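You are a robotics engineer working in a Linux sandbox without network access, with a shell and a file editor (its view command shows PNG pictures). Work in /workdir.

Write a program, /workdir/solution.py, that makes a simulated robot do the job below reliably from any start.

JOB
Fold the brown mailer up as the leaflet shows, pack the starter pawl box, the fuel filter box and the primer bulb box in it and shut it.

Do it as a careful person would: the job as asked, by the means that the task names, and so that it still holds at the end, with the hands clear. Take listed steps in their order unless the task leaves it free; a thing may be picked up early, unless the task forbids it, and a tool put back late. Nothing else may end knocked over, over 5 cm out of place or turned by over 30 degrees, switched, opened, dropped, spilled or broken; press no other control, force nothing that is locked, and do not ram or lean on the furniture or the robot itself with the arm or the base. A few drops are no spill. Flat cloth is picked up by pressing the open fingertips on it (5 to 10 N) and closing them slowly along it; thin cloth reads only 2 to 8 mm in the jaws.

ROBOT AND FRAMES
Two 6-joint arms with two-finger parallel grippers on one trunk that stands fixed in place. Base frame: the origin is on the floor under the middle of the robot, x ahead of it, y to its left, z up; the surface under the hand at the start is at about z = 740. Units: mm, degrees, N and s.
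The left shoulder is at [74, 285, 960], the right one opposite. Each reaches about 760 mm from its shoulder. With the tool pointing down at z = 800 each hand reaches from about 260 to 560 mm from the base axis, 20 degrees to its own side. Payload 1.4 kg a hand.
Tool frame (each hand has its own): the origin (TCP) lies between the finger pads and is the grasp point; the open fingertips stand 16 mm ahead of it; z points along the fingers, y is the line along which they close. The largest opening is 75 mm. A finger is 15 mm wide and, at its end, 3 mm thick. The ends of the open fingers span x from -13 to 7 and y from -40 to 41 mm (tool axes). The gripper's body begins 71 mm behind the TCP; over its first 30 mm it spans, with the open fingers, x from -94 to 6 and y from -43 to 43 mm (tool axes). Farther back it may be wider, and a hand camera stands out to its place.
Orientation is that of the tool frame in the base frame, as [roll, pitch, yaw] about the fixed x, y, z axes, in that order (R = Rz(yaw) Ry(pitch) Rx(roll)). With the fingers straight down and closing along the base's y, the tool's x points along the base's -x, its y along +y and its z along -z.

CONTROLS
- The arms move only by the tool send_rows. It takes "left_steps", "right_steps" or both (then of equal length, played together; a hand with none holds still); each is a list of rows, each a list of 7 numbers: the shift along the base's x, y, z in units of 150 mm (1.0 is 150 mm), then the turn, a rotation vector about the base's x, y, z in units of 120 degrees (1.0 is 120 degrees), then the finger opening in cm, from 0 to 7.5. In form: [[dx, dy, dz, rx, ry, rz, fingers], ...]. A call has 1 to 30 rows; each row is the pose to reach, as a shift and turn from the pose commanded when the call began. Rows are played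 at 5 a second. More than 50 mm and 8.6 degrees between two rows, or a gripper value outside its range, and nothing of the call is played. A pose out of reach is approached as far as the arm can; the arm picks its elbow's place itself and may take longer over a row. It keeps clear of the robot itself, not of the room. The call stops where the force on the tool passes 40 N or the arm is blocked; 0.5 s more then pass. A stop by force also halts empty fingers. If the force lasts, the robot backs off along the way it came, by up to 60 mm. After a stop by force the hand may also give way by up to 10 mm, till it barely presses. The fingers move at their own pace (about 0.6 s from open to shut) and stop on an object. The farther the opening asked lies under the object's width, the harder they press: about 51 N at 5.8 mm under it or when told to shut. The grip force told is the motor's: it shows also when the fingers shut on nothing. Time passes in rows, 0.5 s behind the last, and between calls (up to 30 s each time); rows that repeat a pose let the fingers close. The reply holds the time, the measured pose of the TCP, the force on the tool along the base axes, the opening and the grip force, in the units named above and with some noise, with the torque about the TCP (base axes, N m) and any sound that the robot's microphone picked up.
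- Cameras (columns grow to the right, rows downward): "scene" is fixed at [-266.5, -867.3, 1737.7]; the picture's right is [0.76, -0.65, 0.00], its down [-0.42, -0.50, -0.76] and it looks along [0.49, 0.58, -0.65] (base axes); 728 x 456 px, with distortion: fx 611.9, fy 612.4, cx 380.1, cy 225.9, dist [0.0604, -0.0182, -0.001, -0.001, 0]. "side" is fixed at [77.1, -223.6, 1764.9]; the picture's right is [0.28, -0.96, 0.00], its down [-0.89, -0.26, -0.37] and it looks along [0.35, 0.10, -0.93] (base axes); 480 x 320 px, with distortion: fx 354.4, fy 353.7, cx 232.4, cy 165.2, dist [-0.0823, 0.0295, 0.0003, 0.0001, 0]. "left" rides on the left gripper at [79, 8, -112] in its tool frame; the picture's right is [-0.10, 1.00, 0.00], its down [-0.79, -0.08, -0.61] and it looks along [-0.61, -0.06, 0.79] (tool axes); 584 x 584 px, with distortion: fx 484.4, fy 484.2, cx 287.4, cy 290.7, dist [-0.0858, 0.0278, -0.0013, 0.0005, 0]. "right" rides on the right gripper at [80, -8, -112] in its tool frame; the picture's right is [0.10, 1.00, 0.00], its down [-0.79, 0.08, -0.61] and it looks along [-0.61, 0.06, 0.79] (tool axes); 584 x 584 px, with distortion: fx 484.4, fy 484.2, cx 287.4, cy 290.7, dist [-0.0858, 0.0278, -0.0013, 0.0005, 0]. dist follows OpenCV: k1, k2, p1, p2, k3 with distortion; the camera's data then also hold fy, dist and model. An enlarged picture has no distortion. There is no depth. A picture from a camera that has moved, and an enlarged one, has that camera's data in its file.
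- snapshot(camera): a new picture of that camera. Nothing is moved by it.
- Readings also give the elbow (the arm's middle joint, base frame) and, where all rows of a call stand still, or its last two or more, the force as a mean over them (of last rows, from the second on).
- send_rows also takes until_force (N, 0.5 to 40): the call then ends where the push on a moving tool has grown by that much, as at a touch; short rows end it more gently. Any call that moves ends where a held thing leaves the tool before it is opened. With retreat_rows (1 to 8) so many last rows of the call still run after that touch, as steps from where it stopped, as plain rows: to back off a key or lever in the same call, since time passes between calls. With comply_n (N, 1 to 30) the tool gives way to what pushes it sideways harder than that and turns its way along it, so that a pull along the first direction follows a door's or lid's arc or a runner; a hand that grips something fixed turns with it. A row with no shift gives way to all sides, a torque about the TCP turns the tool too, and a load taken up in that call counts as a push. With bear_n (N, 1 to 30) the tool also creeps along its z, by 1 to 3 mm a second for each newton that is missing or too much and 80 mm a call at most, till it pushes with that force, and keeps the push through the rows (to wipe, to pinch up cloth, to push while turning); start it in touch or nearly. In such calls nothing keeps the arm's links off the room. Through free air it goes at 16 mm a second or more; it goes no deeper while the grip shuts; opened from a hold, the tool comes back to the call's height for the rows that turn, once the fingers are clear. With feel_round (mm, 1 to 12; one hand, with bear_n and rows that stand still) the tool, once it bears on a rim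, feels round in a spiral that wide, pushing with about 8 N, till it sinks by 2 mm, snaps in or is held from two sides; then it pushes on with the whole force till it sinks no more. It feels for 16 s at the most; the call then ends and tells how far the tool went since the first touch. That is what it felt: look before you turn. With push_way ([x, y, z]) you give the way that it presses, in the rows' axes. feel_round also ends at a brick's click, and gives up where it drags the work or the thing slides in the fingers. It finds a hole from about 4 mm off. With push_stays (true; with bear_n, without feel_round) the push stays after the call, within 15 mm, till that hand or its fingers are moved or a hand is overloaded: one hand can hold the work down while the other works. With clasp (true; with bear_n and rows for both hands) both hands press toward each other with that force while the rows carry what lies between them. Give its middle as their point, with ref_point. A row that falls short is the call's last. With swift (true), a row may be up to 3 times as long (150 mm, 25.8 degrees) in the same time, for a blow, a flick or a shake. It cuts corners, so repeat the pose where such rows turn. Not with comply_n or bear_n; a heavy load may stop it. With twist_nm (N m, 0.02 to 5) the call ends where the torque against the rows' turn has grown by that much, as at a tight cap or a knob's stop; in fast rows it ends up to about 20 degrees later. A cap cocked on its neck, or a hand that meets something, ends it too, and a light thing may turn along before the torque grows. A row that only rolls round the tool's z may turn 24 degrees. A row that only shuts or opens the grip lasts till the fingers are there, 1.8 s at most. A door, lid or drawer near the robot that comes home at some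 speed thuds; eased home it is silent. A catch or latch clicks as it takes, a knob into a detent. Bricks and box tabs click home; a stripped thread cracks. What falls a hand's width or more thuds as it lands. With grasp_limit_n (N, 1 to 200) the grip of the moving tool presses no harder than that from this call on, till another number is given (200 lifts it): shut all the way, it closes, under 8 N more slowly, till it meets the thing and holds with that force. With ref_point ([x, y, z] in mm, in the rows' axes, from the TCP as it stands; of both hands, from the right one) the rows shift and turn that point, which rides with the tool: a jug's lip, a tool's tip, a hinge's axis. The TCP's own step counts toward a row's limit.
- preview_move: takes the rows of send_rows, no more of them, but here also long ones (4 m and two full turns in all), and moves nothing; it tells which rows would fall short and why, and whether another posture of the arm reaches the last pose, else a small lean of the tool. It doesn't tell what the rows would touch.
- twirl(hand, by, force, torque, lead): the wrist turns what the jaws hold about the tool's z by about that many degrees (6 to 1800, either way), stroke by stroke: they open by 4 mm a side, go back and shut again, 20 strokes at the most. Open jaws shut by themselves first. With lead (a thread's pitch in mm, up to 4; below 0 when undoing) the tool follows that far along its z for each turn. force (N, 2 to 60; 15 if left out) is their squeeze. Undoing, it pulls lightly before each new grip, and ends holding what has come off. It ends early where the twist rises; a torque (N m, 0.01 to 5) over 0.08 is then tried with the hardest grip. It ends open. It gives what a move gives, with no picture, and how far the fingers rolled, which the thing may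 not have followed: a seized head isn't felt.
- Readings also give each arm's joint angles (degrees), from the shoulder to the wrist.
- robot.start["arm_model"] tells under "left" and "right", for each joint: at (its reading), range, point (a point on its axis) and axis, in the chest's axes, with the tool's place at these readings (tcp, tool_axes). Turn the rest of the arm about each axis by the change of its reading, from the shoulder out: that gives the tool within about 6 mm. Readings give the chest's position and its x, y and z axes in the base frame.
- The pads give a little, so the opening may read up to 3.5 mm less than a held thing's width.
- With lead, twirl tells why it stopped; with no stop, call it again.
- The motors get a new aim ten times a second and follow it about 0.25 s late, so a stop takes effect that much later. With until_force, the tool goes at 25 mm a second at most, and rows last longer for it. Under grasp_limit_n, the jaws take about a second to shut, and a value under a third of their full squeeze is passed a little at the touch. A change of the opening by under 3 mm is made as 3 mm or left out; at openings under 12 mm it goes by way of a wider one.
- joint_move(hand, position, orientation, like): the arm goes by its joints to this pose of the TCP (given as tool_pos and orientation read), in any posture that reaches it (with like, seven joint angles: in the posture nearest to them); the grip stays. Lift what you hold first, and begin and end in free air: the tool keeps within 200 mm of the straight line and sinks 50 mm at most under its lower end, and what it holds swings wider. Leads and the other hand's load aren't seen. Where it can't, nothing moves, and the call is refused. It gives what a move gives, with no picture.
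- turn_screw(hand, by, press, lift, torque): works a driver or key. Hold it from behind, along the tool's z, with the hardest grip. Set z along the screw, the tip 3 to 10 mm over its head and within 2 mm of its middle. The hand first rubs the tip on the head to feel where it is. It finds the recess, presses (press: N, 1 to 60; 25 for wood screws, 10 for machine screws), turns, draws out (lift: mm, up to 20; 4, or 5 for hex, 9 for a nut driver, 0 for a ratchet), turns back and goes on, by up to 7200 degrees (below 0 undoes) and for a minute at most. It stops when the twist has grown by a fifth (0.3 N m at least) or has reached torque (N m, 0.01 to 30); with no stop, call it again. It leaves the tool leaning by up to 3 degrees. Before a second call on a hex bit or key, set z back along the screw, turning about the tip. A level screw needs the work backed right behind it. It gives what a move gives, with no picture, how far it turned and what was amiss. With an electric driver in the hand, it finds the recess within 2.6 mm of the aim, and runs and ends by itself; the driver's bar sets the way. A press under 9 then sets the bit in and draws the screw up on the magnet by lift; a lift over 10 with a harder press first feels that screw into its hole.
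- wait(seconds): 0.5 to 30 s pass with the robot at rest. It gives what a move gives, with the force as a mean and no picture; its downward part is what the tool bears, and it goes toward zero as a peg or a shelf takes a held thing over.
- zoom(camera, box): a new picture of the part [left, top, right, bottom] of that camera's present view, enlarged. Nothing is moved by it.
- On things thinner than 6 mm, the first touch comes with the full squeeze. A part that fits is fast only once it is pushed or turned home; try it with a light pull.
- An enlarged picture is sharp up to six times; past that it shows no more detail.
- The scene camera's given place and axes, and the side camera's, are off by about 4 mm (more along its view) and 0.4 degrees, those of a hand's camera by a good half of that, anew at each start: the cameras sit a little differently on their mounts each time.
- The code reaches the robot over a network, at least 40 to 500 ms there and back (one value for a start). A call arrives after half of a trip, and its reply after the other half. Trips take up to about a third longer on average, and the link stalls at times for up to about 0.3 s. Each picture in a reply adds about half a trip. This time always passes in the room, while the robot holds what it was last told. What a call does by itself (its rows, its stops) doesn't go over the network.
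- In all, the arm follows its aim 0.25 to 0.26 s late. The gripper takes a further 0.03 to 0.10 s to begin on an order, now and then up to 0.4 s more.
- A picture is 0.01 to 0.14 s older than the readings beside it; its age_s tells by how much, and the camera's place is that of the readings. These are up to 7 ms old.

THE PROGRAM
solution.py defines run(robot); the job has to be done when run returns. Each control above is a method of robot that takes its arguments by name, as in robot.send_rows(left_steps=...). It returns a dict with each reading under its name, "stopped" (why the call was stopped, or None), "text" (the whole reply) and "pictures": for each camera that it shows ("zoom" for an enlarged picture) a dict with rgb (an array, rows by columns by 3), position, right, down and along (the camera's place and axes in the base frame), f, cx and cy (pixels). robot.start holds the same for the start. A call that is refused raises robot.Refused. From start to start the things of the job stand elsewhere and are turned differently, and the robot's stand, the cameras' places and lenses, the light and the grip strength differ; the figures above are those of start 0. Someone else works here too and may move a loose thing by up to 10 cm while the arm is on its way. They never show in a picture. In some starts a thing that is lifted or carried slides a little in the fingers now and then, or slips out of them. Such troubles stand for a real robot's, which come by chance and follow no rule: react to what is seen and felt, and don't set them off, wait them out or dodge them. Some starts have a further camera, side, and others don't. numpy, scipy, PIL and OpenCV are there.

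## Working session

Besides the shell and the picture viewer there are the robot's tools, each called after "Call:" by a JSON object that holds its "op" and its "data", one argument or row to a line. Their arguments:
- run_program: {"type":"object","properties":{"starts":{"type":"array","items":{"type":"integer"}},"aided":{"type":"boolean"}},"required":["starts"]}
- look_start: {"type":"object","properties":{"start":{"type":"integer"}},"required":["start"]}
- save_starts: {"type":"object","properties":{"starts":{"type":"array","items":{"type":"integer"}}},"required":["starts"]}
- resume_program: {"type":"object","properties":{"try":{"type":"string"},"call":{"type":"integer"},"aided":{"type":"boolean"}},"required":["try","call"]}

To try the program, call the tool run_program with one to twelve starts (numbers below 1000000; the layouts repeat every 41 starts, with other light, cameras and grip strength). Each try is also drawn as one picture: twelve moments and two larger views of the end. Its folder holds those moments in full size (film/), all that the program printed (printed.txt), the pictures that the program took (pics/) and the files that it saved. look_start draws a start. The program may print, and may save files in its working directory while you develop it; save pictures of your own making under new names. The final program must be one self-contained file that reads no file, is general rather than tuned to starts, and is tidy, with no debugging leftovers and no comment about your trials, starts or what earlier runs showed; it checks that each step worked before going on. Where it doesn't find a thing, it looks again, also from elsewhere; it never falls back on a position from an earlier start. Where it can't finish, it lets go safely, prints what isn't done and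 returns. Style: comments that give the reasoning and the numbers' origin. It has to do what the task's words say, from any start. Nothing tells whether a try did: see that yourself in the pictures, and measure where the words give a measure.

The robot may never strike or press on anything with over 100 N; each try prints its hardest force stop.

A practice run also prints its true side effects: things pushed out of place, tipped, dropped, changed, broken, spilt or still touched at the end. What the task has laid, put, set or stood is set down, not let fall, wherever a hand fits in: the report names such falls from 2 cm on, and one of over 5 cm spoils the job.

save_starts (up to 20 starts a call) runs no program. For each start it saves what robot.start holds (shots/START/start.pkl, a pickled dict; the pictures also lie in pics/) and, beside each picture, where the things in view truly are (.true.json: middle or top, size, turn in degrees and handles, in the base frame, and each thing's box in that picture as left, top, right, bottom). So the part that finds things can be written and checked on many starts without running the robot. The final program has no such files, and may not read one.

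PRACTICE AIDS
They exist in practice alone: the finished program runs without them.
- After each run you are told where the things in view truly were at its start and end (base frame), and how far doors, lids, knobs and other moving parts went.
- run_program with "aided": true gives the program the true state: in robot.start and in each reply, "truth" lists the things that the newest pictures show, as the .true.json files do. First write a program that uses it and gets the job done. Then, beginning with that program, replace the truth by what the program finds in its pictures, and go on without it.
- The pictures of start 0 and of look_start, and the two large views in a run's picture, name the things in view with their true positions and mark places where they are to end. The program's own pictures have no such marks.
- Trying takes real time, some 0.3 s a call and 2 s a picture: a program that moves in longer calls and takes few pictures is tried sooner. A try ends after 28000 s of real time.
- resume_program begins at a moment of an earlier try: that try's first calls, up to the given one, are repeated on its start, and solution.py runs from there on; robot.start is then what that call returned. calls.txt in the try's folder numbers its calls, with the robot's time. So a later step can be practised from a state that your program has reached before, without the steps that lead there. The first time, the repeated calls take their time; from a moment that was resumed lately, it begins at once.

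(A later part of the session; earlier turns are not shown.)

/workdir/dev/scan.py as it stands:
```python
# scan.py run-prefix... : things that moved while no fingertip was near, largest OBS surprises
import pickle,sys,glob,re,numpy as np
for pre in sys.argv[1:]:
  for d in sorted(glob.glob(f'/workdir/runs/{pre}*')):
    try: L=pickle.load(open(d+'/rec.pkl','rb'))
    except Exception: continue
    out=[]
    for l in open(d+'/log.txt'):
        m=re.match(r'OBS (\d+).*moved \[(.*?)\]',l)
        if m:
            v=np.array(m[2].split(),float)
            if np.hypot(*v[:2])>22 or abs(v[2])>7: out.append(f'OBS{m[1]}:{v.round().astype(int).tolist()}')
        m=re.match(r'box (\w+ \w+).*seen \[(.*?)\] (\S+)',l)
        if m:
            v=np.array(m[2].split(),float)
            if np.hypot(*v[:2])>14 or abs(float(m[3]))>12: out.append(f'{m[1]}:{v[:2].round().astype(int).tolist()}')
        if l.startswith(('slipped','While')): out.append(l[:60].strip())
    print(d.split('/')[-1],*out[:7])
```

Call:
{"op": "run_program", "data": {
  "starts": [28,69,61,63,67,92,93,94],
  "aided": true
}}

```text
start 28: the program ran to its end; ended at 973 s after 533 calls; force stops 0; side effects: none; picture: runs/095_start28/film.png
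truly, at the start (base frame, mm): brown mailer middle [441.0, -163.0, 741.0], turned -83.0 degrees; starter pawl box middle [514.0, 80.0, 751.0], turned 106.0 degrees; brown mailer inside top [445.0, -163.0, 743.0], turned -83.0 degrees; fuel filter box middle [642.0, 49.0, 752.0], turned 28.0 degrees; primer bulb box middle [411.0, -485.0, 750.0], turned 43.0 degrees; brown mailer right front ear middle [370.0, -293.0, 741.0], turned to -0.0 degrees (shut 90.0, open 0.0); brown mailer front wall middle [354.0, -174.0, 741.0], turned to 0.0 degrees (shut 90.0, open 0.0); brown mailer right outer wall middle [458.0, -292.0, 741.0], turned to -0.0 degrees (shut 90.0, open 0.0); brown mailer right wall top middle [462.0, -327.0, 741.0], turned to 0.0 degrees (shut 90.0, open 0.0); brown mailer right inner wall middle [466.0, -361.0, 741.0], turned to 0.0 degrees (shut 90.0, open 0.0); brown mailer left front ear middle [340.0, -55.0, 741.0], turned to -0.0 degrees (shut 90.0, open 0.0); brown mailer right back ear middle [542.0, -271.0, 741.0], turned to 0.0 degrees (shut 90.0, open 0.0); brown mailer back wall middle [528.0, -152.0, 741.0], turned to -0.0 degrees (shut 90.0, open 0.0); brown mailer left outer wall middle [424.0, -34.0, 741.0], turned to -0.0 degrees (shut 90.0, open 0.0); brown mailer left wall top middle [420.0, 0.0, 741.0], turned to 0.0 degrees (shut 90.0, open 0.0); brown mailer left back ear middle [512.0, -33.0, 741.0], turned to 0.0 degrees (shut 90.0, open 0.0)
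truly, at the end (base frame, mm): brown mailer middle [387.0, 2.0, 741.0], turned -91.0 degrees; starter pawl box middle [555.0, 356.0, 751.0], turned 146.0 degrees; brown mailer inside top [391.0, 2.0, 743.0], turned -91.0 degrees; fuel filter box middle [652.0, 242.0, 752.0], turned 14.0 degrees; primer bulb box middle [411.0, -485.0, 750.0], turned 43.0 degrees; brown mailer right lid wing middle [449.0, -109.0, 860.0], turned to 1.4 degrees (shut 90.0, open 0.0); brown mailer left lid wing middle [452.0, 112.0, 860.0], turned to 0.0 degrees (shut 90.0, open 0.0); brown mailer right inner wall middle [386.0, -109.0, 809.0], turned to 72.7 degrees (shut 90.0, open 0.0); brown mailer tuck flap middle [457.0, 2.0, 942.0], turned to -1.1 degrees (shut 90.0, open 0.0); brown mailer right wall top middle [386.0, -137.0, 793.0], turned to 33.6 degrees (shut 90.0, open 0.0); brown mailer left front ear middle [353.0, 100.0, 774.0], turned to 83.6 degrees (shut 90.0, open 0.0); brown mailer right front ear middle [351.0, -96.0, 774.0], turned to 81.6 degrees (shut 90.0, open 0.0); brown mailer right outer wall middle [386.0, -116.0, 766.0], turned to 49.9 degrees (shut 90.0, open 0.0); brown mailer left inner wall middle [389.0, 201.0, 742.0], turned to -0.0 degrees (shut 90.0, open 0.0); brown mailer lid middle [451.0, 2.0, 859.0], turned to -0.6 degrees (shut 90.0, open 0.0); brown mailer left back ear middle [421.0, 98.0, 773.0], turned to 87.6 degrees (shut 90.0, open 0.0)
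truly, parts that move: brown mailer right front ear turns from 90 (shut) to 0 (open) degrees: -0 at the start, -7 to 160.7 on the way, 81.6 at the end; brown mailer front wall turns from 90 (shut) to 0 (open) degrees: 0 at the start, 0 to 139.8 on the way, 83.6 at the end; brown mailer right outer wall turns from 90 (shut) to 0 (open) degrees: -0 at the start, -0 to 90.5 on the way, 49.9 at the end; brown mailer right wall top turns from 90 (shut) to 0 (open) degrees: 0 at the start, 0 to 67 on the way, 33.6 at the end; brown mailer right inner wall turns from 90 (shut) to 0 (open) degrees: 0 at the start, 0 to 124.9 on the way, 72.7 at the end; brown mailer left front ear turns from 90 (shut) to 0 (open) degrees: -0 at the start, -7 to 166.8 on the way, 83.6 at the end; brown mailer right back ear turns from 90 (shut) to 0 (open) degrees: 0 at the start, -27.3 to 150.1 on the way, 85.5 at the end; brown mailer back wall turns from 90 (shut) to 0 (open) degrees: -0 at the start, -0 to 147.4 on the way, 86.7 at the end

start 69: the program ran to its end; ended at 1109 s after 588 calls; force stops 0; side effects: none; picture: runs/095_start69/film.png
truly, at the start (base frame, mm): brown mailer middle [441.0, -163.0, 741.0], turned -83.0 degrees; starter pawl box middle [514.0, 80.0, 751.0], turned 106.0 degrees; brown mailer inside top [445.0, -163.0, 743.0], turned -83.0 degrees; fuel filter box middle [642.0, 49.0, 752.0], turned 28.0 degrees; primer bulb box middle [411.0, -485.0, 750.0], turned 43.0 degrees; brown mailer right front ear middle [370.0, -293.0, 741.0], turned to -0.0 degrees (shut 90.0, open 0.0); brown mailer front wall middle [354.0, -174.0, 741.0], turned to 0.0 degrees (shut 90.0, open 0.0); brown mailer right outer wall middle [458.0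, -292.0, 741.0], turned to -0.0 degrees (shut 90.0, open 0.0); brown mailer right wall top middle [462.0, -327.0, 741.0], turned to 0.0 degrees (shut 90.0, open 0.0); brown mailer right inner wall middle [466.0, -361.0, 741.0], turned to 0.0 degrees (shut 90.0, open 0.0); brown mailer left front ear middle [340.0, -55.0, 741.0], turned to -0.0 degrees (shut 90.0, open 0.0); brown mailer right back ear middle [542.0, -271.0, 741.0], turned to 0.0 degrees (shut 90.0, open 0.0); brown mailer back wall middle [528.0, -152.0, 741.0], turned to -0.0 degrees (shut 90.0, open 0.0); brown mailer left outer wall middle [424.0, -34.0, 741.0], turned to -0.0 degrees (shut 90.0, open 0.0); brown mailer left wall top middle [420.0, 0.0, 741.0], turned to 0.0 degrees (shut 90.0, open 0.0); brown mailer left back ear middle [512.0, -33.0, 741.0], turned to 0.0 degrees (shut 90.0, open 0.0)
truly, at the end (base frame, mm): brown mailer middle [371.0, 5.0, 741.0], turned -89.0 degrees; starter pawl box middle [378.0, 63.0, 754.0], turned 180.0 degrees; brown mailer inside top [375.0, 5.0, 743.0], turned -89.0 degrees; fuel filter box middle [378.0, 16.0, 755.0], turned 1.0 degrees; primer bulb box middle [375.0, -48.0, 753.0], turned 0.0 degrees; brown mailer left wall top middle [369.0, 100.0, 804.0], turned to 92.8 degrees (shut 90.0, open 0.0); brown mailer right wall top middle [372.0, -90.0, 805.0], turned to 89.8 degrees (shut 90.0, open 0.0); brown mailer left lid wing middle [371.0, 92.0, 779.0], turned to 89.0 degrees (shut 90.0, open 0.0); brown mailer left outer wall middle [369.0, 103.0, 773.0], turned to 89.6 degrees (shut 90.0, open 0.0); brown mailer left front ear middle [338.0, 100.0, 772.0], turned to 89.5 degrees (shut 90.0, open 0.0); brown mailer left inner wall middle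 [369.0, 96.0, 773.0], turned to 86.5 degrees (shut 90.0, open 0.0); brown mailer right lid wing middle [373.0, -82.0, 779.0], turned to 89.1 degrees (shut 90.0, open 0.0); brown mailer right outer wall middle [372.0, -94.0, 773.0], turned to 89.6 degrees (shut 90.0, open 0.0); brown mailer left back ear middle [400.0, 101.0, 771.0], turned to 89.5 degrees (shut 90.0, open 0.0); brown mailer right front ear middle [340.0, -91.0, 772.0], turned to 89.5 degrees (shut 90.0, open 0.0); brown mailer right inner wall middle [372.0, -86.0, 774.0], turned to 89.6 degrees (shut 90.0, open 0.0)
truly, parts that move: brown mailer right front ear turns from 90 (shut) to 0 (open) degrees: -0 at the start, -35.4 to 166.8 on the way, 89.5 at the end; brown mailer front wall turns from 90 (shut) to 0 (open) degrees: 0 at the start, 0 to 150.3 on the way, 89.3 at the end; brown mailer right outer wall turns from 90 (shut) to 0 (open) degrees: -0 at the start, -0 to 90.4 on the way, 89.6 at the end; brown mailer right wall top turns from 90 (shut) to 0 (open) degrees: 0 at the start, 0 to 97.9 on the way, 89.8 at the end; brown mailer right inner wall turns from 90 (shut) to 0 (open) degrees: 0 at the start, 0 to 109.6 on the way, 89.6 at the end; brown mailer left front ear turns from 90 (shut) to 0 (open) degrees: -0 at the start, -35.4 to 169 on the way, 89.5 at the end; brown mailer right back ear turns from 90 (shut) to 0 (open) degrees: 0 at the start, -23.7 to 152.6 on the way, 89.5 at the end; brown mailer back wall turns from 90 (shut) to 0 (open) degrees: -0 at the start, -0 to 146.3 on the way, 90.9 at the end

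start 61: the program ran to its end; ended at 1058 s after 518 calls; force stops 0; side effects: none; picture: runs/095_start61/film.png
truly, at the start (base frame, mm): brown mailer middle [447.0, -167.0, 741.0], turned 172.0 degrees; starter pawl box middle [395.0, 119.0, 751.0], turned 118.0 degrees; brown mailer inside top [446.0, -171.0, 743.0], turned 172.0 degrees; fuel filter box middle [551.0, 95.0, 752.0], turned 163.0 degrees; primer bulb box middle [370.0, -514.0, 750.0], turned -154.0 degrees; brown mailer right front ear middle [340.0, -65.0, 741.0], turned to -0.0 degrees (shut 90.0, open 0.0); brown mailer right back ear middle [316.0, -237.0, 741.0], turned to 0.0 degrees (shut 90.0, open 0.0); brown mailer right inner wall middle [249.0, -140.0, 741.0], turned to -0.0 degrees (shut 90.0, open 0.0); brown mailer right wall top middle [283.0, -144.0, 741.0], turned to -0.0 degrees (shut 90.0, open 0.0); brown mailer right outer wall middle [318.0, -149.0, 741.0], turned to -0.0 degrees (shut 90.0, open 0.0); brown mailer right lid wing middle [313.0, -325.0, 741.0], turned to 0.0 degrees (shut 90.0, open 0.0); brown mailer back wall middle [434.0, -255.0, 741.0], turned to -0.0 degrees (shut 90.0, open 0.0); brown mailer front wall middle [459.0, -80.0, 741.0], turned to 0.0 degrees (shut 90.0, open 0.0); brown mailer lid middle [422.0, -340.0, 741.0], turned to -0.0 degrees (shut 90.0, open 0.0); brown mailer tuck flap middle [411.0, -422.0, 741.0], turned to -0.0 degrees (shut 90.0, open 0.0); brown mailer left back ear middle [553.0, -270.0, 741.0], turned to 0.0 degrees (shut 90.0, open 0.0)
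truly, at the end (base frame, mm): brown mailer middle [365.0, -6.0, 741.0], turned -91.0 degrees; starter pawl box middle [373.0, 53.0, 754.0], turned 179.0 degrees; fuel filter box middle [372.0, 6.0, 755.0], turned 179.0 degrees; primer bulb box middle [374.0, -59.0, 753.0], turned 179.0 degrees; brown mailer right wall top middle [364.0, -101.0, 804.0], turned to 92.8 degrees (shut 90.0, open 0.0); brown mailer left wall top middle [366.0, 90.0, 804.0], turned to 92.3 degrees (shut 90.0, open 0.0); brown mailer right lid wing middle [365.0, -93.0, 779.0], turned to 89.0 degrees (shut 90.0, open 0.0); brown mailer right outer wall middle [364.0, -104.0, 773.0], turned to 89.6 degrees (shut 90.0, open 0.0); brown mailer left lid wing middle [367.0, 82.0, 779.0], turned to 89.0 degrees (shut 90.0, open 0.0); brown mailer left outer wall middle [366.0, 93.0, 773.0], turned to 89.6 degrees (shut 90.0, open 0.0); brown mailer right inner wall middle [364.0, -97.0, 773.0], turned to 86.5 degrees (shut 90.0, open 0.0); brown mailer left front ear middle [334.0, 90.0, 772.0], turned to 89.5 degrees (shut 90.0, open 0.0); brown mailer left inner wall middle [366.0, 86.0, 773.0], turned to 87.0 degrees (shut 90.0, open 0.0); brown mailer right back ear middle [395.0, -101.0, 771.0], turned to 89.5 degrees (shut 90.0, open 0.0); brown mailer left back ear middle [397.0, 89.0, 771.0], turned to 89.5 degrees (shut 90.0, open 0.0); brown mailer lid middle [365.0, -6.0, 802.0], turned to 91.5 degrees (shut 90.0, open 0.0)
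truly, parts that move: brown mailer right front ear turns from 90 (shut) to 0 (open) degrees: -0 at the start, -29.2 to 169.7 on the way, 89.5 at the end; brown mailer right back ear turns from 90 (shut) to 0 (open) degrees: 0 at the start, -26.4 to 149.7 on the way, 89.5 at the end; brown mailer right inner wall turns from 90 (shut) to 0 (open) degrees: -0 at the start, -0 to 110 on the way, 86.5 at the end; brown mailer right wall top turns from 90 (shut) to 0 (open) degrees: -0 at the start, -0 to 97.7 on the way, 92.8 at the end; brown mailer right outer wall turns from 90 (shut) to 0 (open) degrees: -0 at the start, -0 to 90.4 on the way, 89.6 at the end; brown mailer right lid wing turns from 90 (shut) to 0 (open) degrees: 0 at the start, -0.3 to 165.5 on the way, 89 at the end; brown mailer back wall turns from 90 (shut) to 0 (open) degrees: -0 at the start, -0 to 147.3 on the way, 90.9 at the end; brown mailer front wall turns from 90 (shut) to 0 (open) degrees: 0 at the start, 0 to 148.8 on the way, 89.5 at the end

start 63: the program ran to its end; ended at 940 s after 567 calls; force stops 0; side effects: none; picture: runs/095_start63/film.png
truly, at the start (base frame, mm): brown mailer middle [413.0, -93.0, 741.0], turned -156.0 degrees; starter pawl box middle [347.0, 91.0, 751.0], turned -45.0 degrees; brown mailer inside top [414.0, -97.0, 743.0], turned -156.0 degrees; fuel filter box middle [471.0, 148.0, 752.0], turned 35.0 degrees; primer bulb box middle [267.0, -400.0, 750.0], turned 157.0 degrees; brown mailer front wall middle [377.0, -12.0, 741.0], turned to 0.0 degrees (shut 90.0, open 0.0); brown mailer right outer wall middle [293.0, -145.0, 741.0], turned to -0.0 degrees (shut 90.0, open 0.0); brown mailer right wall top middle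 [262.0, -159.0, 741.0], turned to 0.0 degrees (shut 90.0, open 0.0); brown mailer right front ear middle [268.0, -62.0, 741.0], turned to -0.0 degrees (shut 90.0, open 0.0); brown mailer right inner wall middle [230.0, -173.0, 741.0], turned to 0.0 degrees (shut 90.0, open 0.0); brown mailer right back ear middle [337.0, -220.0, 741.0], turned to 0.0 degrees (shut 90.0, open 0.0); brown mailer left front ear middle [488.0, 35.0, 741.0], turned to -0.0 degrees (shut 90.0, open 0.0); brown mailer back wall middle [448.0, -174.0, 741.0], turned to -0.0 degrees (shut 90.0, open 0.0); brown mailer right lid wing middle [382.0, -297.0, 741.0], turned to 0.0 degrees (shut 90.0, open 0.0); brown mailer left outer wall middle [532.0, -41.0, 741.0], turned to -0.0 degrees (shut 90.0, open 0.0); brown mailer lid middle [483.0, -253.0, 741.0], turned to -0.0 degrees (shut 90.0, open 0.0)
truly, at the end (base frame, mm): brown mailer middle [364.0, 1.0, 741.0], turned -89.0 degrees; starter pawl box middle [370.0, 63.0, 754.0], turned 1.0 degrees; brown mailer inside top [368.0, 2.0, 743.0], turned -89.0 degrees; fuel filter box middle [370.0, 15.0, 755.0], turned 1.0 degrees; primer bulb box middle [376.0, -48.0, 753.0], turned -179.0 degrees; brown mailer right wall top middle [366.0, -94.0, 804.0], turned to 91.8 degrees (shut 90.0, open 0.0); brown mailer left wall top middle [362.0, 97.0, 805.0], turned to 89.8 degrees (shut 90.0, open 0.0); brown mailer right lid wing middle [367.0, -86.0, 779.0], turned to 89.0 degrees (shut 90.0, open 0.0); brown mailer right outer wall middle [366.0, -97.0, 773.0], turned to 89.6 degrees (shut 90.0, open 0.0); brown mailer left lid wing middle [363.0, 89.0, 779.0], turned to 89.1 degrees (shut 90.0, open 0.0); brown mailer left outer wall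 middle [362.0, 100.0, 773.0], turned to 89.6 degrees (shut 90.0, open 0.0); brown mailer right front ear middle [334.0, -94.0, 772.0], turned to 89.5 degrees (shut 90.0, open 0.0); brown mailer right inner wall middle [366.0, -90.0, 773.0], turned to 87.6 degrees (shut 90.0, open 0.0); brown mailer left inner wall middle [362.0, 93.0, 774.0], turned to 89.5 degrees (shut 90.0, open 0.0); brown mailer left front ear middle [330.0, 96.0, 772.0], turned to 89.5 degrees (shut 90.0, open 0.0); brown mailer right back ear middle [397.0, -93.0, 771.0], turned to 89.5 degrees (shut 90.0, open 0.0)
truly, parts that move: brown mailer front wall turns from 90 (shut) to 0 (open) degrees: 0 at the start, 0 to 149.7 on the way, 89.3 at the end; brown mailer right outer wall turns from 90 (shut) to 0 (open) degrees: -0 at the start, -0 to 90.4 on the way, 89.6 at the end; brown mailer right wall top turns from 90 (shut) to 0 (open) degrees: 0 at the start, 0 to 98 on the way, 91.8 at the end; brown mailer right front ear turns from 90 (shut) to 0 (open) degrees: -0 at the start, -32.7 to 171.2 on the way, 89.5 at the end; brown mailer right inner wall turns from 90 (shut) to 0 (open) degrees: 0 at the start, 0 to 109.8 on the way, 87.6 at the end; brown mailer right back ear turns from 90 (shut) to 0 (open) degrees: 0 at the start, -27.1 to 150.6 on the way, 89.5 at the end; brown mailer left front ear turns from 90 (shut) to 0 (open) degrees: -0 at the start, -33.5 to 164.4 on the way, 89.5 at the end; brown mailer back wall turns from 90 (shut) to 0 (open) degrees: -0 at the start, -0 to 147.4 on the way, 90.9 at the end

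start 67: the program ran to its end; ended at 965 s after 534 calls; force stops 0; side effects: none; picture: runs/095_start67/film.png
truly, at the start (base frame, mm): brown mailer middle [413.0, 51.0, 741.0], turned -138.0 degrees; starter pawl box middle [355.0, 261.0, 751.0], turned 170.0 degrees; brown mailer inside top [416.0, 48.0, 743.0], turned -138.0 degrees; fuel filter box middle [674.0, 373.0, 752.0], turned -7.0 degrees; primer bulb box middle [376.0, -422.0, 750.0], turned -6.0 degrees; brown mailer right wall top middle [290.0, -59.0, 741.0], turned to 0.0 degrees (shut 90.0, open 0.0); brown mailer right inner wall middle [265.0, -82.0, 741.0], turned to 0.0 degrees (shut 90.0, open 0.0); brown mailer right back ear middle [382.0, -93.0, 741.0], turned to 0.0 degrees (shut 90.0, open 0.0); brown mailer right outer wall middle [316.0, -36.0, 741.0], turned to -0.0 degrees (shut 90.0, open 0.0); brown mailer right lid wing middle [448.0, -152.0, 741.0], turned to 0.0 degrees (shut 90.0, open 0.0); brown mailer right front ear middle [266.0, 35.0, 741.0], turned to -0.0 degrees (shut 90.0, open 0.0); brown mailer back wall middle [472.0, -14.0, 741.0], turned to -0.0 degrees (shut 90.0, open 0.0); brown mailer front wall middle [354.0, 117.0, 741.0], turned to 0.0 degrees (shut 90.0, open 0.0); brown mailer lid middle [530.0, -78.0, 741.0], turned to -0.0 degrees (shut 90.0, open 0.0); brown mailer left front ear middle [444.0, 196.0, 741.0], turned to -0.0 degrees (shut 90.0, open 0.0); brown mailer tuck flap middle [585.0, -140.0, 741.0], turned to -0.0 degrees (shut 90.0, open 0.0)
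truly, at the end (base frame, mm): brown mailer middle [384.0, -7.0, 741.0], turned -91.0 degrees; starter pawl box middle [394.0, 52.0, 754.0], turned 179.0 degrees; brown mailer inside top [388.0, -7.0, 743.0], turned -91.0 degrees; fuel filter box middle [392.0, 6.0, 755.0], turned -2.0 degrees; primer bulb box middle [388.0, -61.0, 753.0], turned -1.0 degrees; brown mailer right wall top middle [382.0, -102.0, 804.0], turned to 92.4 degrees (shut 90.0, open 0.0); brown mailer left wall top middle [385.0, 88.0, 804.0], turned to 93.6 degrees (shut 90.0, open 0.0); brown mailer right lid wing middle [383.0, -95.0, 779.0], turned to 89.0 degrees (shut 90.0, open 0.0); brown mailer right outer wall middle [382.0, -106.0, 773.0], turned to 89.6 degrees (shut 90.0, open 0.0); brown mailer right front ear middle [350.0, -102.0, 772.0], turned to 89.5 degrees (shut 90.0, open 0.0); brown mailer right inner wall middle [382.0, -99.0, 773.0], turned to 87.0 degrees (shut 90.0, open 0.0); brown mailer left lid wing middle [386.0, 80.0, 779.0], turned to 89.0 degrees (shut 90.0, open 0.0); brown mailer right back ear middle [413.0, -103.0, 771.0], turned to 89.5 degrees (shut 90.0, open 0.0); brown mailer left outer wall middle [385.0, 91.0, 773.0], turned to 89.6 degrees (shut 90.0, open 0.0); brown mailer left front ear middle [353.0, 88.0, 772.0], turned to 89.5 degrees (shut 90.0, open 0.0); brown mailer left inner wall middle [385.0, 84.0, 773.0], turned to 85.8 degrees (shut 90.0, open 0.0)
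truly, parts that move: brown mailer right wall top turns from 90 (shut) to 0 (open) degrees: 0 at the start, 0 to 93.3 on the way, 92.4 at the end; brown mailer right inner wall turns from 90 (shut) to 0 (open) degrees: 0 at the start, 0 to 110.8 on the way, 87 at the end; brown mailer right back ear turns from 90 (shut) to 0 (open) degrees: 0 at the start, -19.4 to 154.6 on the way, 89.5 at the end; brown mailer right outer wall turns from 90 (shut) to 0 (open) degrees: -0 at the start, -0 to 90.4 on the way, 89.6 at the end; brown mailer right lid wing turns from 90 (shut) to 0 (open) degrees: 0 at the start, 0 to 166.8 on the way, 89 at the end; brown mailer right front ear turns from 90 (shut) to 0 (open) degrees: -0 at the start, -34.9 to 165.7 on the way, 89.5 at the end; brown mailer back wall turns from 90 (shut) to 0 (open) degrees: -0 at the start, -0 to 144.7 on the way, 91.1 at the end; brown mailer front wall turns from 90 (shut) to 0 (open) degrees: 0 at the start, 0 to 150.1 on the way, 89.3 at the end

start 92: the program ran to its end; ended at 970 s after 559 calls; force stops 0; side effects: none; picture: runs/095_start92/film.png
truly, at the start (base frame, mm): brown mailer middle [510.0, 74.0, 741.0], turned 70.0 degrees; starter pawl box middle [399.0, 372.0, 751.0], turned -46.0 degrees; brown mailer inside top [507.0, 76.0, 743.0], turned 70.0 degrees; fuel filter box middle [286.0, 340.0, 752.0], turned -58.0 degrees; primer bulb box middle [257.0, -258.0, 750.0], turned -77.0 degrees; brown mailer left lid wing middle [309.0, 30.0, 741.0], turned to 0.0 degrees (shut 90.0, open 0.0); brown mailer left back ear middle [388.0, -9.0, 741.0], turned to 0.0 degrees (shut 90.0, open 0.0); brown mailer lid middle [346.0, 133.0, 741.0], turned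 to -0.0 degrees (shut 90.0, open 0.0); brown mailer tuck flap middle [268.0, 161.0, 741.0], turned to -0.0 degrees (shut 90.0, open 0.0); brown mailer left wall top middle [455.0, -81.0, 741.0], turned to 0.0 degrees (shut 90.0, open 0.0); brown mailer left inner wall middle [443.0, -113.0, 741.0], turned to 0.0 degrees (shut 90.0, open 0.0); brown mailer left outer wall middle [467.0, -48.0, 741.0], turned to -0.0 degrees (shut 90.0, open 0.0); brown mailer back wall middle [427.0, 104.0, 741.0], turned to -0.0 degrees (shut 90.0, open 0.0); brown mailer right lid wing middle [383.0, 237.0, 741.0], turned to 0.0 degrees (shut 90.0, open 0.0); brown mailer right back ear middle [469.0, 217.0, 741.0], turned to 0.0 degrees (shut 90.0, open 0.0); brown mailer left front ear middle [551.0, -68.0, 741.0], turned to -0.0 degrees (shut 90.0, open 0.0)
truly, at the end (base frame, mm): brown mailer middle [373.0, -7.0, 741.0], turned -90.0 degrees; starter pawl box middle [381.0, 50.0, 754.0], turned 0.0 degrees; brown mailer inside top [377.0, -7.0, 743.0], turned -90.0 degrees; fuel filter box middle [384.0, 0.0, 755.0], turned 0.0 degrees; primer bulb box middle [382.0, -62.0, 753.0], turned 0.0 degrees; brown mailer right wall top middle [374.0, -103.0, 804.0], turned to 93.2 degrees (shut 90.0, open 0.0); brown mailer left wall top middle [372.0, 88.0, 804.0], turned to 92.9 degrees (shut 90.0, open 0.0); brown mailer right lid wing middle [375.0, -95.0, 779.0], turned to 89.0 degrees (shut 90.0, open 0.0); brown mailer right outer wall middle [374.0, -106.0, 773.0], turned to 89.6 degrees (shut 90.0, open 0.0); brown mailer right front ear middle [342.0, -103.0, 772.0], turned to 89.5 degrees (shut 90.0, open 0.0); brown mailer right inner wall middle [374.0, -99.0, 773.0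], turned to 86.2 degrees (shut 90.0, open 0.0); brown mailer left outer wall middle [372.0, 91.0, 773.0], turned to 89.6 degrees (shut 90.0, open 0.0); brown mailer left lid wing middle [374.0, 80.0, 779.0], turned to 89.0 degrees (shut 90.0, open 0.0); brown mailer left front ear middle [341.0, 87.0, 772.0], turned to 89.5 degrees (shut 90.0, open 0.0); brown mailer right back ear middle [405.0, -102.0, 771.0], turned to 89.5 degrees (shut 90.0, open 0.0); brown mailer left inner wall middle [372.0, 84.0, 773.0], turned to 86.4 degrees (shut 90.0, open 0.0)
truly, parts that move: brown mailer left lid wing turns from 90 (shut) to 0 (open) degrees: 0 at the start, 0 to 165.9 on the way, 89 at the end; brown mailer left back ear turns from 90 (shut) to 0 (open) degrees: 0 at the start, -22.3 to 152.2 on the way, 89.5 at the end; brown mailer lid turns from 90 (shut) to 0 (open) degrees: -0 at the start, -14.7 to 91.5 on the way, 91.4 at the end; brown mailer tuck flap turns from 90 (shut) to 0 (open) degrees: -0 at the start, -1.4 to 128 on the way, 88.1 at the end; brown mailer left wall top turns from 90 (shut) to 0 (open) degrees: 0 at the start, 0 to 99.3 on the way, 92.9 at the end; brown mailer left inner wall turns from 90 (shut) to 0 (open) degrees: 0 at the start, 0 to 108.3 on the way, 86.4 at the end; brown mailer left outer wall turns from 90 (shut) to 0 (open) degrees: -0 at the start, -0 to 90.4 on the way, 89.6 at the end; brown mailer back wall turns from 90 (shut) to 0 (open) degrees: -0 at the start, -0 to 145.7 on the way, 90.9 at the end

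start 93: the program ran to its end; ended at 992 s after 547 calls; force stops 0; side effects: none; picture: runs/095_start93/film.png
truly, at the start (base frame, mm): brown mailer middle [428.0, -149.0, 741.0], turned -49.0 degrees; starter pawl box middle [504.0, 232.0, 751.0], turned -22.0 degrees; brown mailer inside top [431.0, -146.0, 743.0], turned -49.0 degrees; fuel filter box middle [690.0, 108.0, 752.0], turned 56.0 degrees; primer bulb box middle [656.0, -369.0, 750.0], turned 124.0 degrees; brown mailer left front ear middle [284.0, -115.0, 741.0], turned to -0.0 degrees (shut 90.0, open 0.0); brown mailer front wall middle [362.0, -206.0, 741.0], turned to 0.0 degrees (shut 90.0, open 0.0); brown mailer left outer wall middle [343.0, -50.0, 741.0], turned to -0.0 degrees (shut 90.0, open 0.0); brown mailer left inner wall middle [298.0, 2.0, 741.0], turned to 0.0 degrees (shut 90.0, open 0.0); brown mailer left wall top middle [320.0, -24.0, 741.0], turned to 0.0 degrees (shut 90.0, open 0.0); brown mailer left back ear middle [415.0, -1.0, 741.0], turned to 0.0 degrees (shut 90.0, open 0.0); brown mailer left lid wing middle [488.0, 49.0, 741.0], turned to 0.0 degrees (shut 90.0, open 0.0); brown mailer right front ear middle [441.0, -296.0, 741.0], turned to -0.0 degrees (shut 90.0, open 0.0); brown mailer back wall middle [495.0, -91.0, 741.0], turned to -0.0 degrees (shut 90.0, open 0.0); brown mailer right outer wall middle [513.0, -247.0, 741.0], turned to -0.0 degrees (shut 90.0, open 0.0); brown mailer right wall top middle [536.0, -273.0, 741.0], turned to 0.0 degrees (shut 90.0, open 0.0)
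truly, at the end (base frame, mm): brown mailer middle [395.0, -4.0, 741.0], turned -88.0 degrees; starter pawl box middle [400.0, 55.0, 754.0], turned 2.0 degrees; brown mailer inside top [399.0, -4.0, 743.0], turned -88.0 degrees; fuel filter box middle [405.0, 8.0, 755.0], turned 2.0 degrees; primer bulb box middle [409.0, -57.0, 753.0], turned -178.0 degrees; brown mailer right wall top middle [398.0, -99.0, 804.0], turned to 93.2 degrees (shut 90.0, open 0.0); brown mailer left wall top middle [391.0, 91.0, 804.0], turned to 93.6 degrees (shut 90.0, open 0.0); brown mailer right lid wing middle [399.0, -91.0, 779.0], turned to 89.0 degrees (shut 90.0, open 0.0); brown mailer right outer wall middle [399.0, -102.0, 773.0], turned to 89.6 degrees (shut 90.0, open 0.0); brown mailer right front ear middle [367.0, -100.0, 772.0], turned to 89.5 degrees (shut 90.0, open 0.0); brown mailer left outer wall middle [391.0, 95.0, 773.0], turned to 89.6 degrees (shut 90.0, open 0.0); brown mailer left lid wing middle [392.0, 84.0, 779.0], turned to 89.0 degrees (shut 90.0, open 0.0); brown mailer right inner wall middle [398.0, -95.0, 773.0], turned to 86.1 degrees (shut 90.0, open 0.0); brown mailer left front ear middle [359.0, 90.0, 772.0], turned to 89.5 degrees (shut 90.0, open 0.0); brown mailer left inner wall middle [391.0, 88.0, 773.0], turned to 85.8 degrees (shut 90.0, open 0.0); brown mailer left back ear middle [422.0, 93.0, 771.0], turned to 89.5 degrees (shut 90.0, open 0.0)
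truly, parts that move: brown mailer left front ear turns from 90 (shut) to 0 (open) degrees: -0 at the start, -22.3 to 168.7 on the way, 89.5 at the end; brown mailer front wall turns from 90 (shut) to 0 (open) degrees: 0 at the start, 0 to 146.1 on the way, 89.3 at the end; brown mailer left outer wall turns from 90 (shut) to 0 (open) degrees: -0 at the start, -0 to 90.4 on the way, 89.6 at the end; brown mailer left inner wall turns from 90 (shut) to 0 (open) degrees: 0 at the start, 0 to 111 on the way, 85.8 at the end; brown mailer left wall top turns from 90 (shut) to 0 (open) degrees: 0 at the start, 0 to 99.3 on the way, 93.6 at the end; brown mailer left back ear turns from 90 (shut) to 0 (open) degrees: 0 at the start, -24.5 to 149.5 on the way, 89.5 at the end; brown mailer left lid wing turns from 90 (shut) to 0 (open) degrees: 0 at the start, 0 to 166.8 on the way, 89 at the end; brown mailer right front ear turns from 90 (shut) to 0 (open) degrees: -0 at the start, -22.3 to 168.7 on the way, 89.5 at the end

start 94: the program ran to its end; ended at 1098 s after 558 calls; force stops 0; side effects: none; picture: runs/095_start94/film.png
truly, at the start (base frame, mm): brown mailer middle [382.0, -94.0, 741.0], turned -35.0 degrees; starter pawl box middle [292.0, 168.0, 751.0], turned -72.0 degrees; brown mailer inside top [384.0, -91.0, 743.0], turned -35.0 degrees; fuel filter box middle [390.0, 296.0, 752.0], turned 65.0 degrees; primer bulb box middle [468.0, -318.0, 750.0], turned 77.0 degrees; brown mailer left back ear middle [334.0, 46.0, 741.0], turned to 0.0 degrees (shut 90.0, open 0.0); brown mailer left lid wing middle [392.0, 113.0, 741.0], turned to 0.0 degrees (shut 90.0, open 0.0); brown mailer left wall top middle [247.0, 1.0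, 741.0], turned to 0.0 degrees (shut 90.0, open 0.0); brown mailer left outer wall middle [276.0, -19.0, 741.0], turned to -0.0 degrees (shut 90.0, open 0.0); brown mailer left inner wall middle [219.0, 20.0, 741.0], turned to 0.0 degrees (shut 90.0, open 0.0); brown mailer front wall middle [332.0, -166.0, 741.0], turned to 0.0 degrees (shut 90.0, open 0.0); brown mailer left front ear middle [234.0, -96.0, 741.0], turned to -0.0 degrees (shut 90.0, open 0.0); brown mailer back wall middle [433.0, -22.0, 741.0], turned to -0.0 degrees (shut 90.0, open 0.0); brown mailer lid middle [482.0, 49.0, 741.0], turned to -0.0 degrees (shut 90.0, open 0.0); brown mailer right front ear middle [431.0, -234.0, 741.0], turned to -0.0 degrees (shut 90.0, open 0.0); brown mailer tuck flap middle [530.0, 117.0, 741.0], turned to -0.0 degrees (shut 90.0, open 0.0)
truly, at the end (base frame, mm): brown mailer middle [381.0, 6.0, 741.0], turned -89.0 degrees; starter pawl box middle [390.0, 67.0, 754.0], turned 2.0 degrees; brown mailer inside top [385.0, 6.0, 743.0], turned -89.0 degrees; fuel filter box middle [393.0, 16.0, 755.0], turned 2.0 degrees; primer bulb box middle [392.0, -48.0, 753.0], turned -178.0 degrees; brown mailer left wall top middle [379.0, 101.0, 804.0], turned to 93.5 degrees (shut 90.0, open 0.0); brown mailer right wall top middle [384.0, -89.0, 804.0], turned to 93.0 degrees (shut 90.0, open 0.0); brown mailer left lid wing middle [381.0, 93.0, 779.0], turned to 89.0 degrees (shut 90.0, open 0.0); brown mailer left outer wall middle [379.0, 104.0, 773.0], turned to 89.6 degrees (shut 90.0, open 0.0); brown mailer left front ear middle [347.0, 100.0, 772.0], turned to 89.5 degrees (shut 90.0, open 0.0); brown mailer left inner wall middle [379.0, 97.0, 773.0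], turned to 85.8 degrees (shut 90.0, open 0.0); brown mailer right lid wing middle [385.0, -81.0, 779.0], turned to 89.0 degrees (shut 90.0, open 0.0); brown mailer right outer wall middle [384.0, -93.0, 773.0], turned to 89.6 degrees (shut 90.0, open 0.0); brown mailer left back ear middle [410.0, 102.0, 771.0], turned to 89.5 degrees (shut 90.0, open 0.0); brown mailer right inner wall middle [384.0, -85.0, 773.0], turned to 86.4 degrees (shut 90.0, open 0.0); brown mailer right back ear middle [415.0, -88.0, 771.0], turned to 89.5 degrees (shut 90.0, open 0.0)
truly, parts that move: brown mailer left back ear turns from 90 (shut) to 0 (open) degrees: 0 at the start, -26.1 to 154.5 on the way, 89.5 at the end; brown mailer left lid wing turns from 90 (shut) to 0 (open) degrees: 0 at the start, 0 to 165.6 on the way, 89 at the end; brown mailer left wall top turns from 90 (shut) to 0 (open) degrees: 0 at the start, 0 to 99.2 on the way, 93.5 at the end; brown mailer left outer wall turns from 90 (shut) to 0 (open) degrees: -0 at the start, -0 to 90.4 on the way, 89.6 at the end; brown mailer left inner wall turns from 90 (shut) to 0 (open) degrees: 0 at the start, 0 to 108.6 on the way, 85.8 at the end; brown mailer front wall turns from 90 (shut) to 0 (open) degrees: 0 at the start, 0 to 148.6 on the way, 89.3 at the end; brown mailer left front ear turns from 90 (shut) to 0 (open) degrees: -0 at the start, -28.5 to 166.5 on the way, 89.5 at the end; brown mailer back wall turns from 90 (shut) to 0 (open) degrees: -0 at the start, -0 to 147.1 on the way, 90.9 at the end
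```

```bash
cd /workdir; python3 dev/scan.py 095 | cut -c1-260; grep -n "OBS\|STAGE\|While\|squeezed\|calibrated" runs/095_start28/log.txt | cut -c1-230 | tail -22
```

```text
095_start28 fuel filter:[48, 76] OBS110:[22, -6, -23] OBS119:[22, -12, -22] OBS128:[10, -3, -14] OBS137:[6, 0, -8] While folding the right side wall: the outerR flap stands at While folding the right side wall: the outerR flap stands at
095_start61 OBS93:[24, -37, -4]
095_start63 primer bulb:[43, 65] OBS115:[-15, -30, 19] OBS124:[-17, -13, 14] OBS133:[-9, -5, 8]
095_start67 OBS91:[4, 0, 20] OBS100:[-9, -2, 14]
095_start69 OBS95:[24, -6, -24] OBS104:[27, -11, -24] OBS113:[10, -4, -16] OBS122:[7, -1, -12] OBS131:[5, -1, -9]
095_start92 OBS107:[48, -3, 18] OBS116:[27, 1, 12] OBS125:[20, 3, 9]
095_start93 OBS106:[9, -16, -16] OBS115:[7, -9, -10]
095_start94 OBS111:[3, -6, -13]
177:OBS 294 t0 [396.8  -2.7 -88.7] moved [-3.9 -1.3  0.7] err [ 7.8 -4.7  0.3] fit 0.017 cpu 0.4 front 85/nan back 71/nan lid -1/nan backearL 87/88 frontearL 86/85
179:STAGE 3 folding in the right ears clock 528.6
181:OBS 296 t0 [397.2  -2.3 -88.8] moved [ 0.4  0.4 -0.1] err [ 8.2 -4.3  0.2] fit 0.026 cpu 0.1
208:OBS 329 t0 [395.2  -0.5 -88.8] moved [-4.4  2.1 -0. ] err [ 8.2 -4.5  0.2] fit 0.004 cpu 0.5 front 84/nan back 66/nan lid 0/nan backearR 88/86 frontearR 89/82
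210:STAGE 4 folding the right side wall clock 584.2
212:OBS 331 t0 [395.3  -0.4 -88.8] moved [ 0.1  0.1 -0.1] err [ 8.3 -4.4  0.2] fit 0.007 cpu 0.0
245:OBS 382 t0 [394.3  -3.8 -89.1] moved [-1.6 -2.4 -0.3] err [ 8.3 -3.8 -0.1] fit 0.003 cpu 0.8 front 84/nan back 82/nan lid -1/nan outerR 51/51 topR 57/33 innerR 63/72
246:While folding the right side wall: the outerR flap stands at 51 degrees.
247:OBS 384 t0 [394.3  -3.7 -89.1] moved [ 0.   0.1 -0. ] err [ 8.3 -3.7 -0.1] fit 0.003 cpu 0.6 front 84/nan back 82/nan lid -1/nan outerR 51/51 topR 59/33 innerR 62/72
249:OBS 386 t0 [394.3  -4.  -89.2] moved [ 0.  -0.3 -0.1] err [ 8.3 -4.  -0.2] fit 0.003 cpu 0.1
276:OBS 428 t0 [390.5  -5.8 -89.5] moved [-2.8 -2.  -0.3] err [ 7.5 -3.8 -0.5] fit 0.005 cpu 0.9 front 84/nan back 87/nan lid -1/-1 outerR 49/49 topR 45/34 innerR 58/72
277:While folding the right side wall: the outerR flap stands at 49 degrees.
278:OBS 430 t0 [390.7  -5.6 -89.5] moved [ 0.2  0.1 -0. ] err [ 7.7 -3.6 -0.5] fit 0.005 cpu 0.6 front 84/nan back 87/nan lid -1/-1 outerR 49/49 topR 44/34 innerR 59/72
280:OBS 432 t0 [391.1  -5.4 -89.7] moved [ 0.4  0.2 -0.2] err [ 8.1 -3.4 -0.7] fit 0.006 cpu 0.1
307:OBS 474 t0 [384.   -7.8 -90. ] moved [-4.6 -2.2 -0.5] err [ 8.  -3.8 -0. ] fit 0.004 cpu 0.8 front 84/nan back 87/nan lid -1/-1 outerR 50/50 topR 43/34 innerR 59/73
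308:While folding the right side wall: the outerR flap stands at 50 degrees.
309:OBS 476 t0 [384.1  -8.  -90. ] moved [ 0.1 -0.2  0. ] err [ 8.1 -4.  -0. ] fit 0.004 cpu 0.7 front 84/nan back 87/nan lid -1/-1 outerR 50/50 topR 46/34 innerR 57/73
311:OBS 478 t0 [384.5  -7.9 -90.3] moved [ 0.4  0.1 -0.2] err [ 8.5 -3.9 -0.3] fit 0.008 cpu 0.1 innerR 57/73
315:OBS 489 t0 [395.8   0.1 -90.3] moved [-2.2  0.1 -0.3] err [ 7.8 -3.9 -0.3] fit 0.006 cpu 0.5 front 83/nan back 86/nan lid -2/-1 outerR 50/50 topR 45/34 innerR 59/72
317:OBS 491 t0 [396.2   0.2 -90.5] moved [ 0.4  0.1 -0.2] err [ 8.2 -3.8 -0.5] fit 0.005 cpu 0.1
344:OBS 533 t0 [395.3  -1.2 -90.8] moved [-4.  -1.4 -0.5] err [ 8.3 -3.2  0.2] fit 0.004 cpu 0.8 front 84/nan back 87/nan lid -1/-1 outerR 49/50 topR 48/34 innerR 56/73
345:While folding the right side wall: the outerR flap stands at 49 degrees.
```

```bash
cd /workdir; sed -n '2,18p' runs/095_start28/log.txt | grep calib; sed -n 211,244p runs/095_start28/log.txt | grep -v travel | sed -e 's/ M\[[^]]*\] [-0-9.]* t[0-9]* / /' -e 's/ L[FB]e=[-0-9.]*//g' -e 's/ T=[-0-9.]*//' -e 's/ [RL]w=[-0-9.]*//g' -e 's/  */ /g' | cut -c1-190; grep -h "OBS" runs/09[0135]*/log.txt | grep backearR | grep -o "err \[[^]]*\]" | tr -d 'er' | tr -s ' ' | tr '\n' ' '
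```

```text
calibrated [ 441.7 -166.   277.1] 7 1.0
OBS 331 t0 [395.3 -0.4 -88.8] moved [ 0.1 0.1 -0.1] err [ 8.3 -4.4 0.2] fit 0.007 cpu 0.0
pinched 2.2 l [-69.3 -57.3 29.8] miss [-4.3 -0.8 -2.2] F[0. 0. 0.] o2 F=90.6 B=67.5 RFe=81.5 RBe=85.5
holding l [-68.2 -56.3 31.6] miss [-3.2 0.2 -0.4] F[ 0.1 0.1 -13.8] o2 F=90.7 B=67.5 RFe=81.5 RBe=85.5
behind r [90.5 84.1 33.2] miss [7.5 4.3 0.7] F[-3.3 -0. -2. ] o0 F=90.7 B=72.5 RFe=81.4 RBe=85.4
stood r [91.4 67.5 35.9] miss [ 8.4 2.3 -3.5] F[-4.1 -0.8 -2.3] o0 F=90.8 B=82.5 RFe=81.4 RBe=85.4
tipped r [249. -24. 8.4] miss [0.7 0. 0.4] F[-0.8 0.4 -0.7] o0 l [-68.5 -58.9 45.5] miss [-3.5 -2.1 -1.5] F[0.7 0.2 0.1] o2 F=84.0 B=75.8 LO=3.9
under r [211.9 -24. 7.7] miss [ 6.6 0. -0.3] F[-5.3 2.5 -3.9] o0 l [-70.5 -57.5 45.6] miss [-5.5 -0.8 -1.4] F[ 1. 0.2 -0.5] o2 F=83.9 B=75.8 RO=0.6 LO=4.1 RFe=81.4
down r [206. -25.3 9.9] miss [ 0.7 -1.3 1.9] F[-3.7 1.1 -1.5] o0 l [-67.7 -55.6 31.3] miss [-2.7 1.1 -0.7] F[ 0. -0.3 -12.9] o2 F=90.2 B=75.8 RO=11.3 RT=6.8 RI=6.1 LO=0.8 RFe=81.4 RBe=85.4
in 104 r [201.3 -26.2 23.2] miss [-1. -2.2 1.2] F[-2.1 0.5 -0.6] o0 F=90.2 B=75.8 RO=15.2 RT=8.2 RI=7.3 LO=0.8 RFe=81.4 RBe=85.4
in 96 r [197.8 -25.9 44. ] miss [-0.5 -1.9 2.4] F[-3.1 0.8 -1.7] o12 F=90.0 B=75.8 RO=22.3 RT=11.1 RI=10.0 LO=0.8 RFe=82.0 RBe=85.4
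in 80 r [189.1 -26.1 58.7] miss [-2.5 -2.1 3.6] F[-2.1 0.6 -1.1] o40 F=89.9 B=75.8 RO=38.9 RT=8.1 RI=7.0 LO=0.8 RFe=85.3 RBe=85.4
in 52 r [173.3 -25.8 62.4] miss [ 1.2 -1.8 0.6] F[-3.5 1.3 -2.4] o65 F=90.0 B=75.8 RO=54.6 RT=7.7 RI=6.6 LO=0.8 RFe=87.0 RBe=85.4
in 5 r [126.7 -26. 70.6] miss [-1.7 -2. -0.5] F[-1.8 0.7 -1.2] o75 F=90.1 RO=85.1 RT=6.3 RI=5.4 LO=0.8 RFe=89.2 RBe=88.0
in -16 r [104.5 -25.1 79.4] miss [-2.9 -1.1 3.2] F[-2.8 0.8 -1.9] o74 F=90.1 RO=90.4 RT=13.5 RI=11.6 LO=0.8 RFe=90.1 RBe=90.6
roll 130 r [ 94.6 -25.7 73.6] miss [-0.1 -1.7 -0.3] F[-3.4 0.8 -3. ] o75 F=90.1 RO=90.4 RT=26.1 RI=13.5 LO=0.8 RFe=90.1 RBe=91.5
roll 150 r [ 82.4 -27.1 66.7] miss [ 2.5 -3.1 -3.8] F[-3.4 0.7 -3.3] o58 F=90.1 RO=90.4 RT=50.4 RI=13.3 LO=0.8 RFe=90.1 RBe=94.4
roll 180 r [ 73. -26.3 52.1] miss [-3.3 -2.3 0.1] F[-1.6 0.4 -3.8] o58 F=90.1 RO=90.4 RT=67.0 RI=25.9 LO=0.8 RFe=90.0 RBe=98.7
roll 205 r [ 74. -24.8 44. ] miss [-3.7 -0.8 0.9] F[-0.4 0.7 -4.4] o49 F=90.1 B=76.6 RO=90.4 RT=61.0 RI=55.3 LO=0.8 RFe=90.0 RBe=96.9
roll 230 r [ 78.7 -23. 36.9] miss [-4. 1. 2.7] F[ 0.9 -0.1 -1.5] o37 F=90.1 B=76.6 RO=90.2 RT=54.9 RI=83.6 LO=0.8 RFe=89.7 RBe=93.7
roll 255 r [ 86.1 -22.1 35.8] miss [0. 0. 0.] F[0. 0. 0.] o24 F=90.2 B=77.0 RO=89.2 RT=46.3 RI=108.5 LO=0.8 RFe=89.5 RBe=89.3
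low r [ 81.4 -17.2 25. ] miss [-3.9 6.8 8. ] F[-0.4 0.8 -4.5] o32 F=90.1 B=77.2 RO=89.2 RT=46.1 RI=106.3 LO=0.8 RFe=89.5 RBe=89.3
hard G49.3 o9.0 r [ 92. -17.5 24.2] miss [-2.3 6.5 5.2] F[-0.4 0.1 -2. ] o9 F=90.2 B=77.7 RO=90.5 RT=53.1 RI=124.9 LO=0.8 RFe=90.0 RBe=90.0
slid G9.5 r [ 94. -20.3 5.3] miss [-0.3 3.7 -5.7] F[ 0.2 -0.9 -17.6] o9 F=90.2 B=80.9 RO=90.4 RT=59.4 RI=120.2 LO=0.7 RFe=89.9 RBe=90.0
hard G25.1 o8.5 r [ 97. -25. 12.4] miss [ 2.7 -1. -6.6] F[ 0.2 -0.8 3.1] o8 F=90.3 B=81.2 RO=90.4 RT=58.5 RI=121.0 LO=0.7 RFe=89.9 RBe=89.9
slid G25.5 r [ 97.3 -26.7 10.9] miss [ 3. -2.7 -0.1] F[ 0.1 0.5 -23.8] o8 F=90.3 B=81.4 RO=90.4 RT=60.6 RI=119.1 LO=0.7 RFe=89.9 RBe=90.0
hard G52.2 o8.2 r [ 97.8 -24.9 16.9] miss [ 3.5 -0.9 -2.1] F[ 0.2 -0.6 2.1] o8 F=90.0 B=81.5 RO=90.4 RT=58.4 RI=121.1 LO=0.7 RFe=89.9 RBe=89.9
slid G14.5 r [ 98.2 -25. 5.5] miss [ 3.9 -1. -5.5] F[ 0.6 -1. -18.8] o9 F=90.0 B=81.7 RO=90.3 RT=63.1 RI=116.6 LO=0.7 RFe=89.8 RBe=89.8
above r [ 96.1 -15.5 79.3] miss [-0.1 -2.5 -2.7] F[ 0.2 -0.2 1.2] o12 F=89.6 RO=53.9 RT=33.7 RI=74.7 LO=0.6 RFe=86.6 RBe=85.6
pressed r [ 91.3 -11.6 71.2] miss [-4.9 1.4 5.2] F[ -0.3 1. -19.9] o1 F=89.7 RO=53.8 RT=34.9 RI=82.6 LO=0.6 RFe=86.7 RBe=91.8
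 [-1.2 -0.2 -0.1]  [-9.4 -3.8 -0.1]  [-8.2 -0.3 -0.4]  [ 0.2 -2.3 0. ]  [-4.6 1.4 0.2]  [-8.1 2.1 -0.1]  [9.9 1.2 0.3]  [ 9.7 -1.3 -0.3]  [-6.1 2.9 0.3]  [ 8.2 -0. -0.1]  [2. 0.3 0.1]  [-8.7 4.8 0.9]  [-2.4 0.3 0.1]  [-1.5 0.4 0.2]  [ 4. -2.6 -0.8]  [ 3.4 -1.3 -0.5]  [10.1 2. -0.1]  [ 9.8 -2.6 -0.3]  [-3.9 2. -0.4]  [ 8.2 -4.5 0.2]  [7.8 0.5 0.3]  [ 9.2 -2.2 -0.2]  [-4.4 0.8 0.5]  [ 9. -1.7 -0. ]  [ 3.4 -0.7 -0.4]  [-9.2 -2.2 -0.3]  [ 6. 1.7 -0.2] 
```

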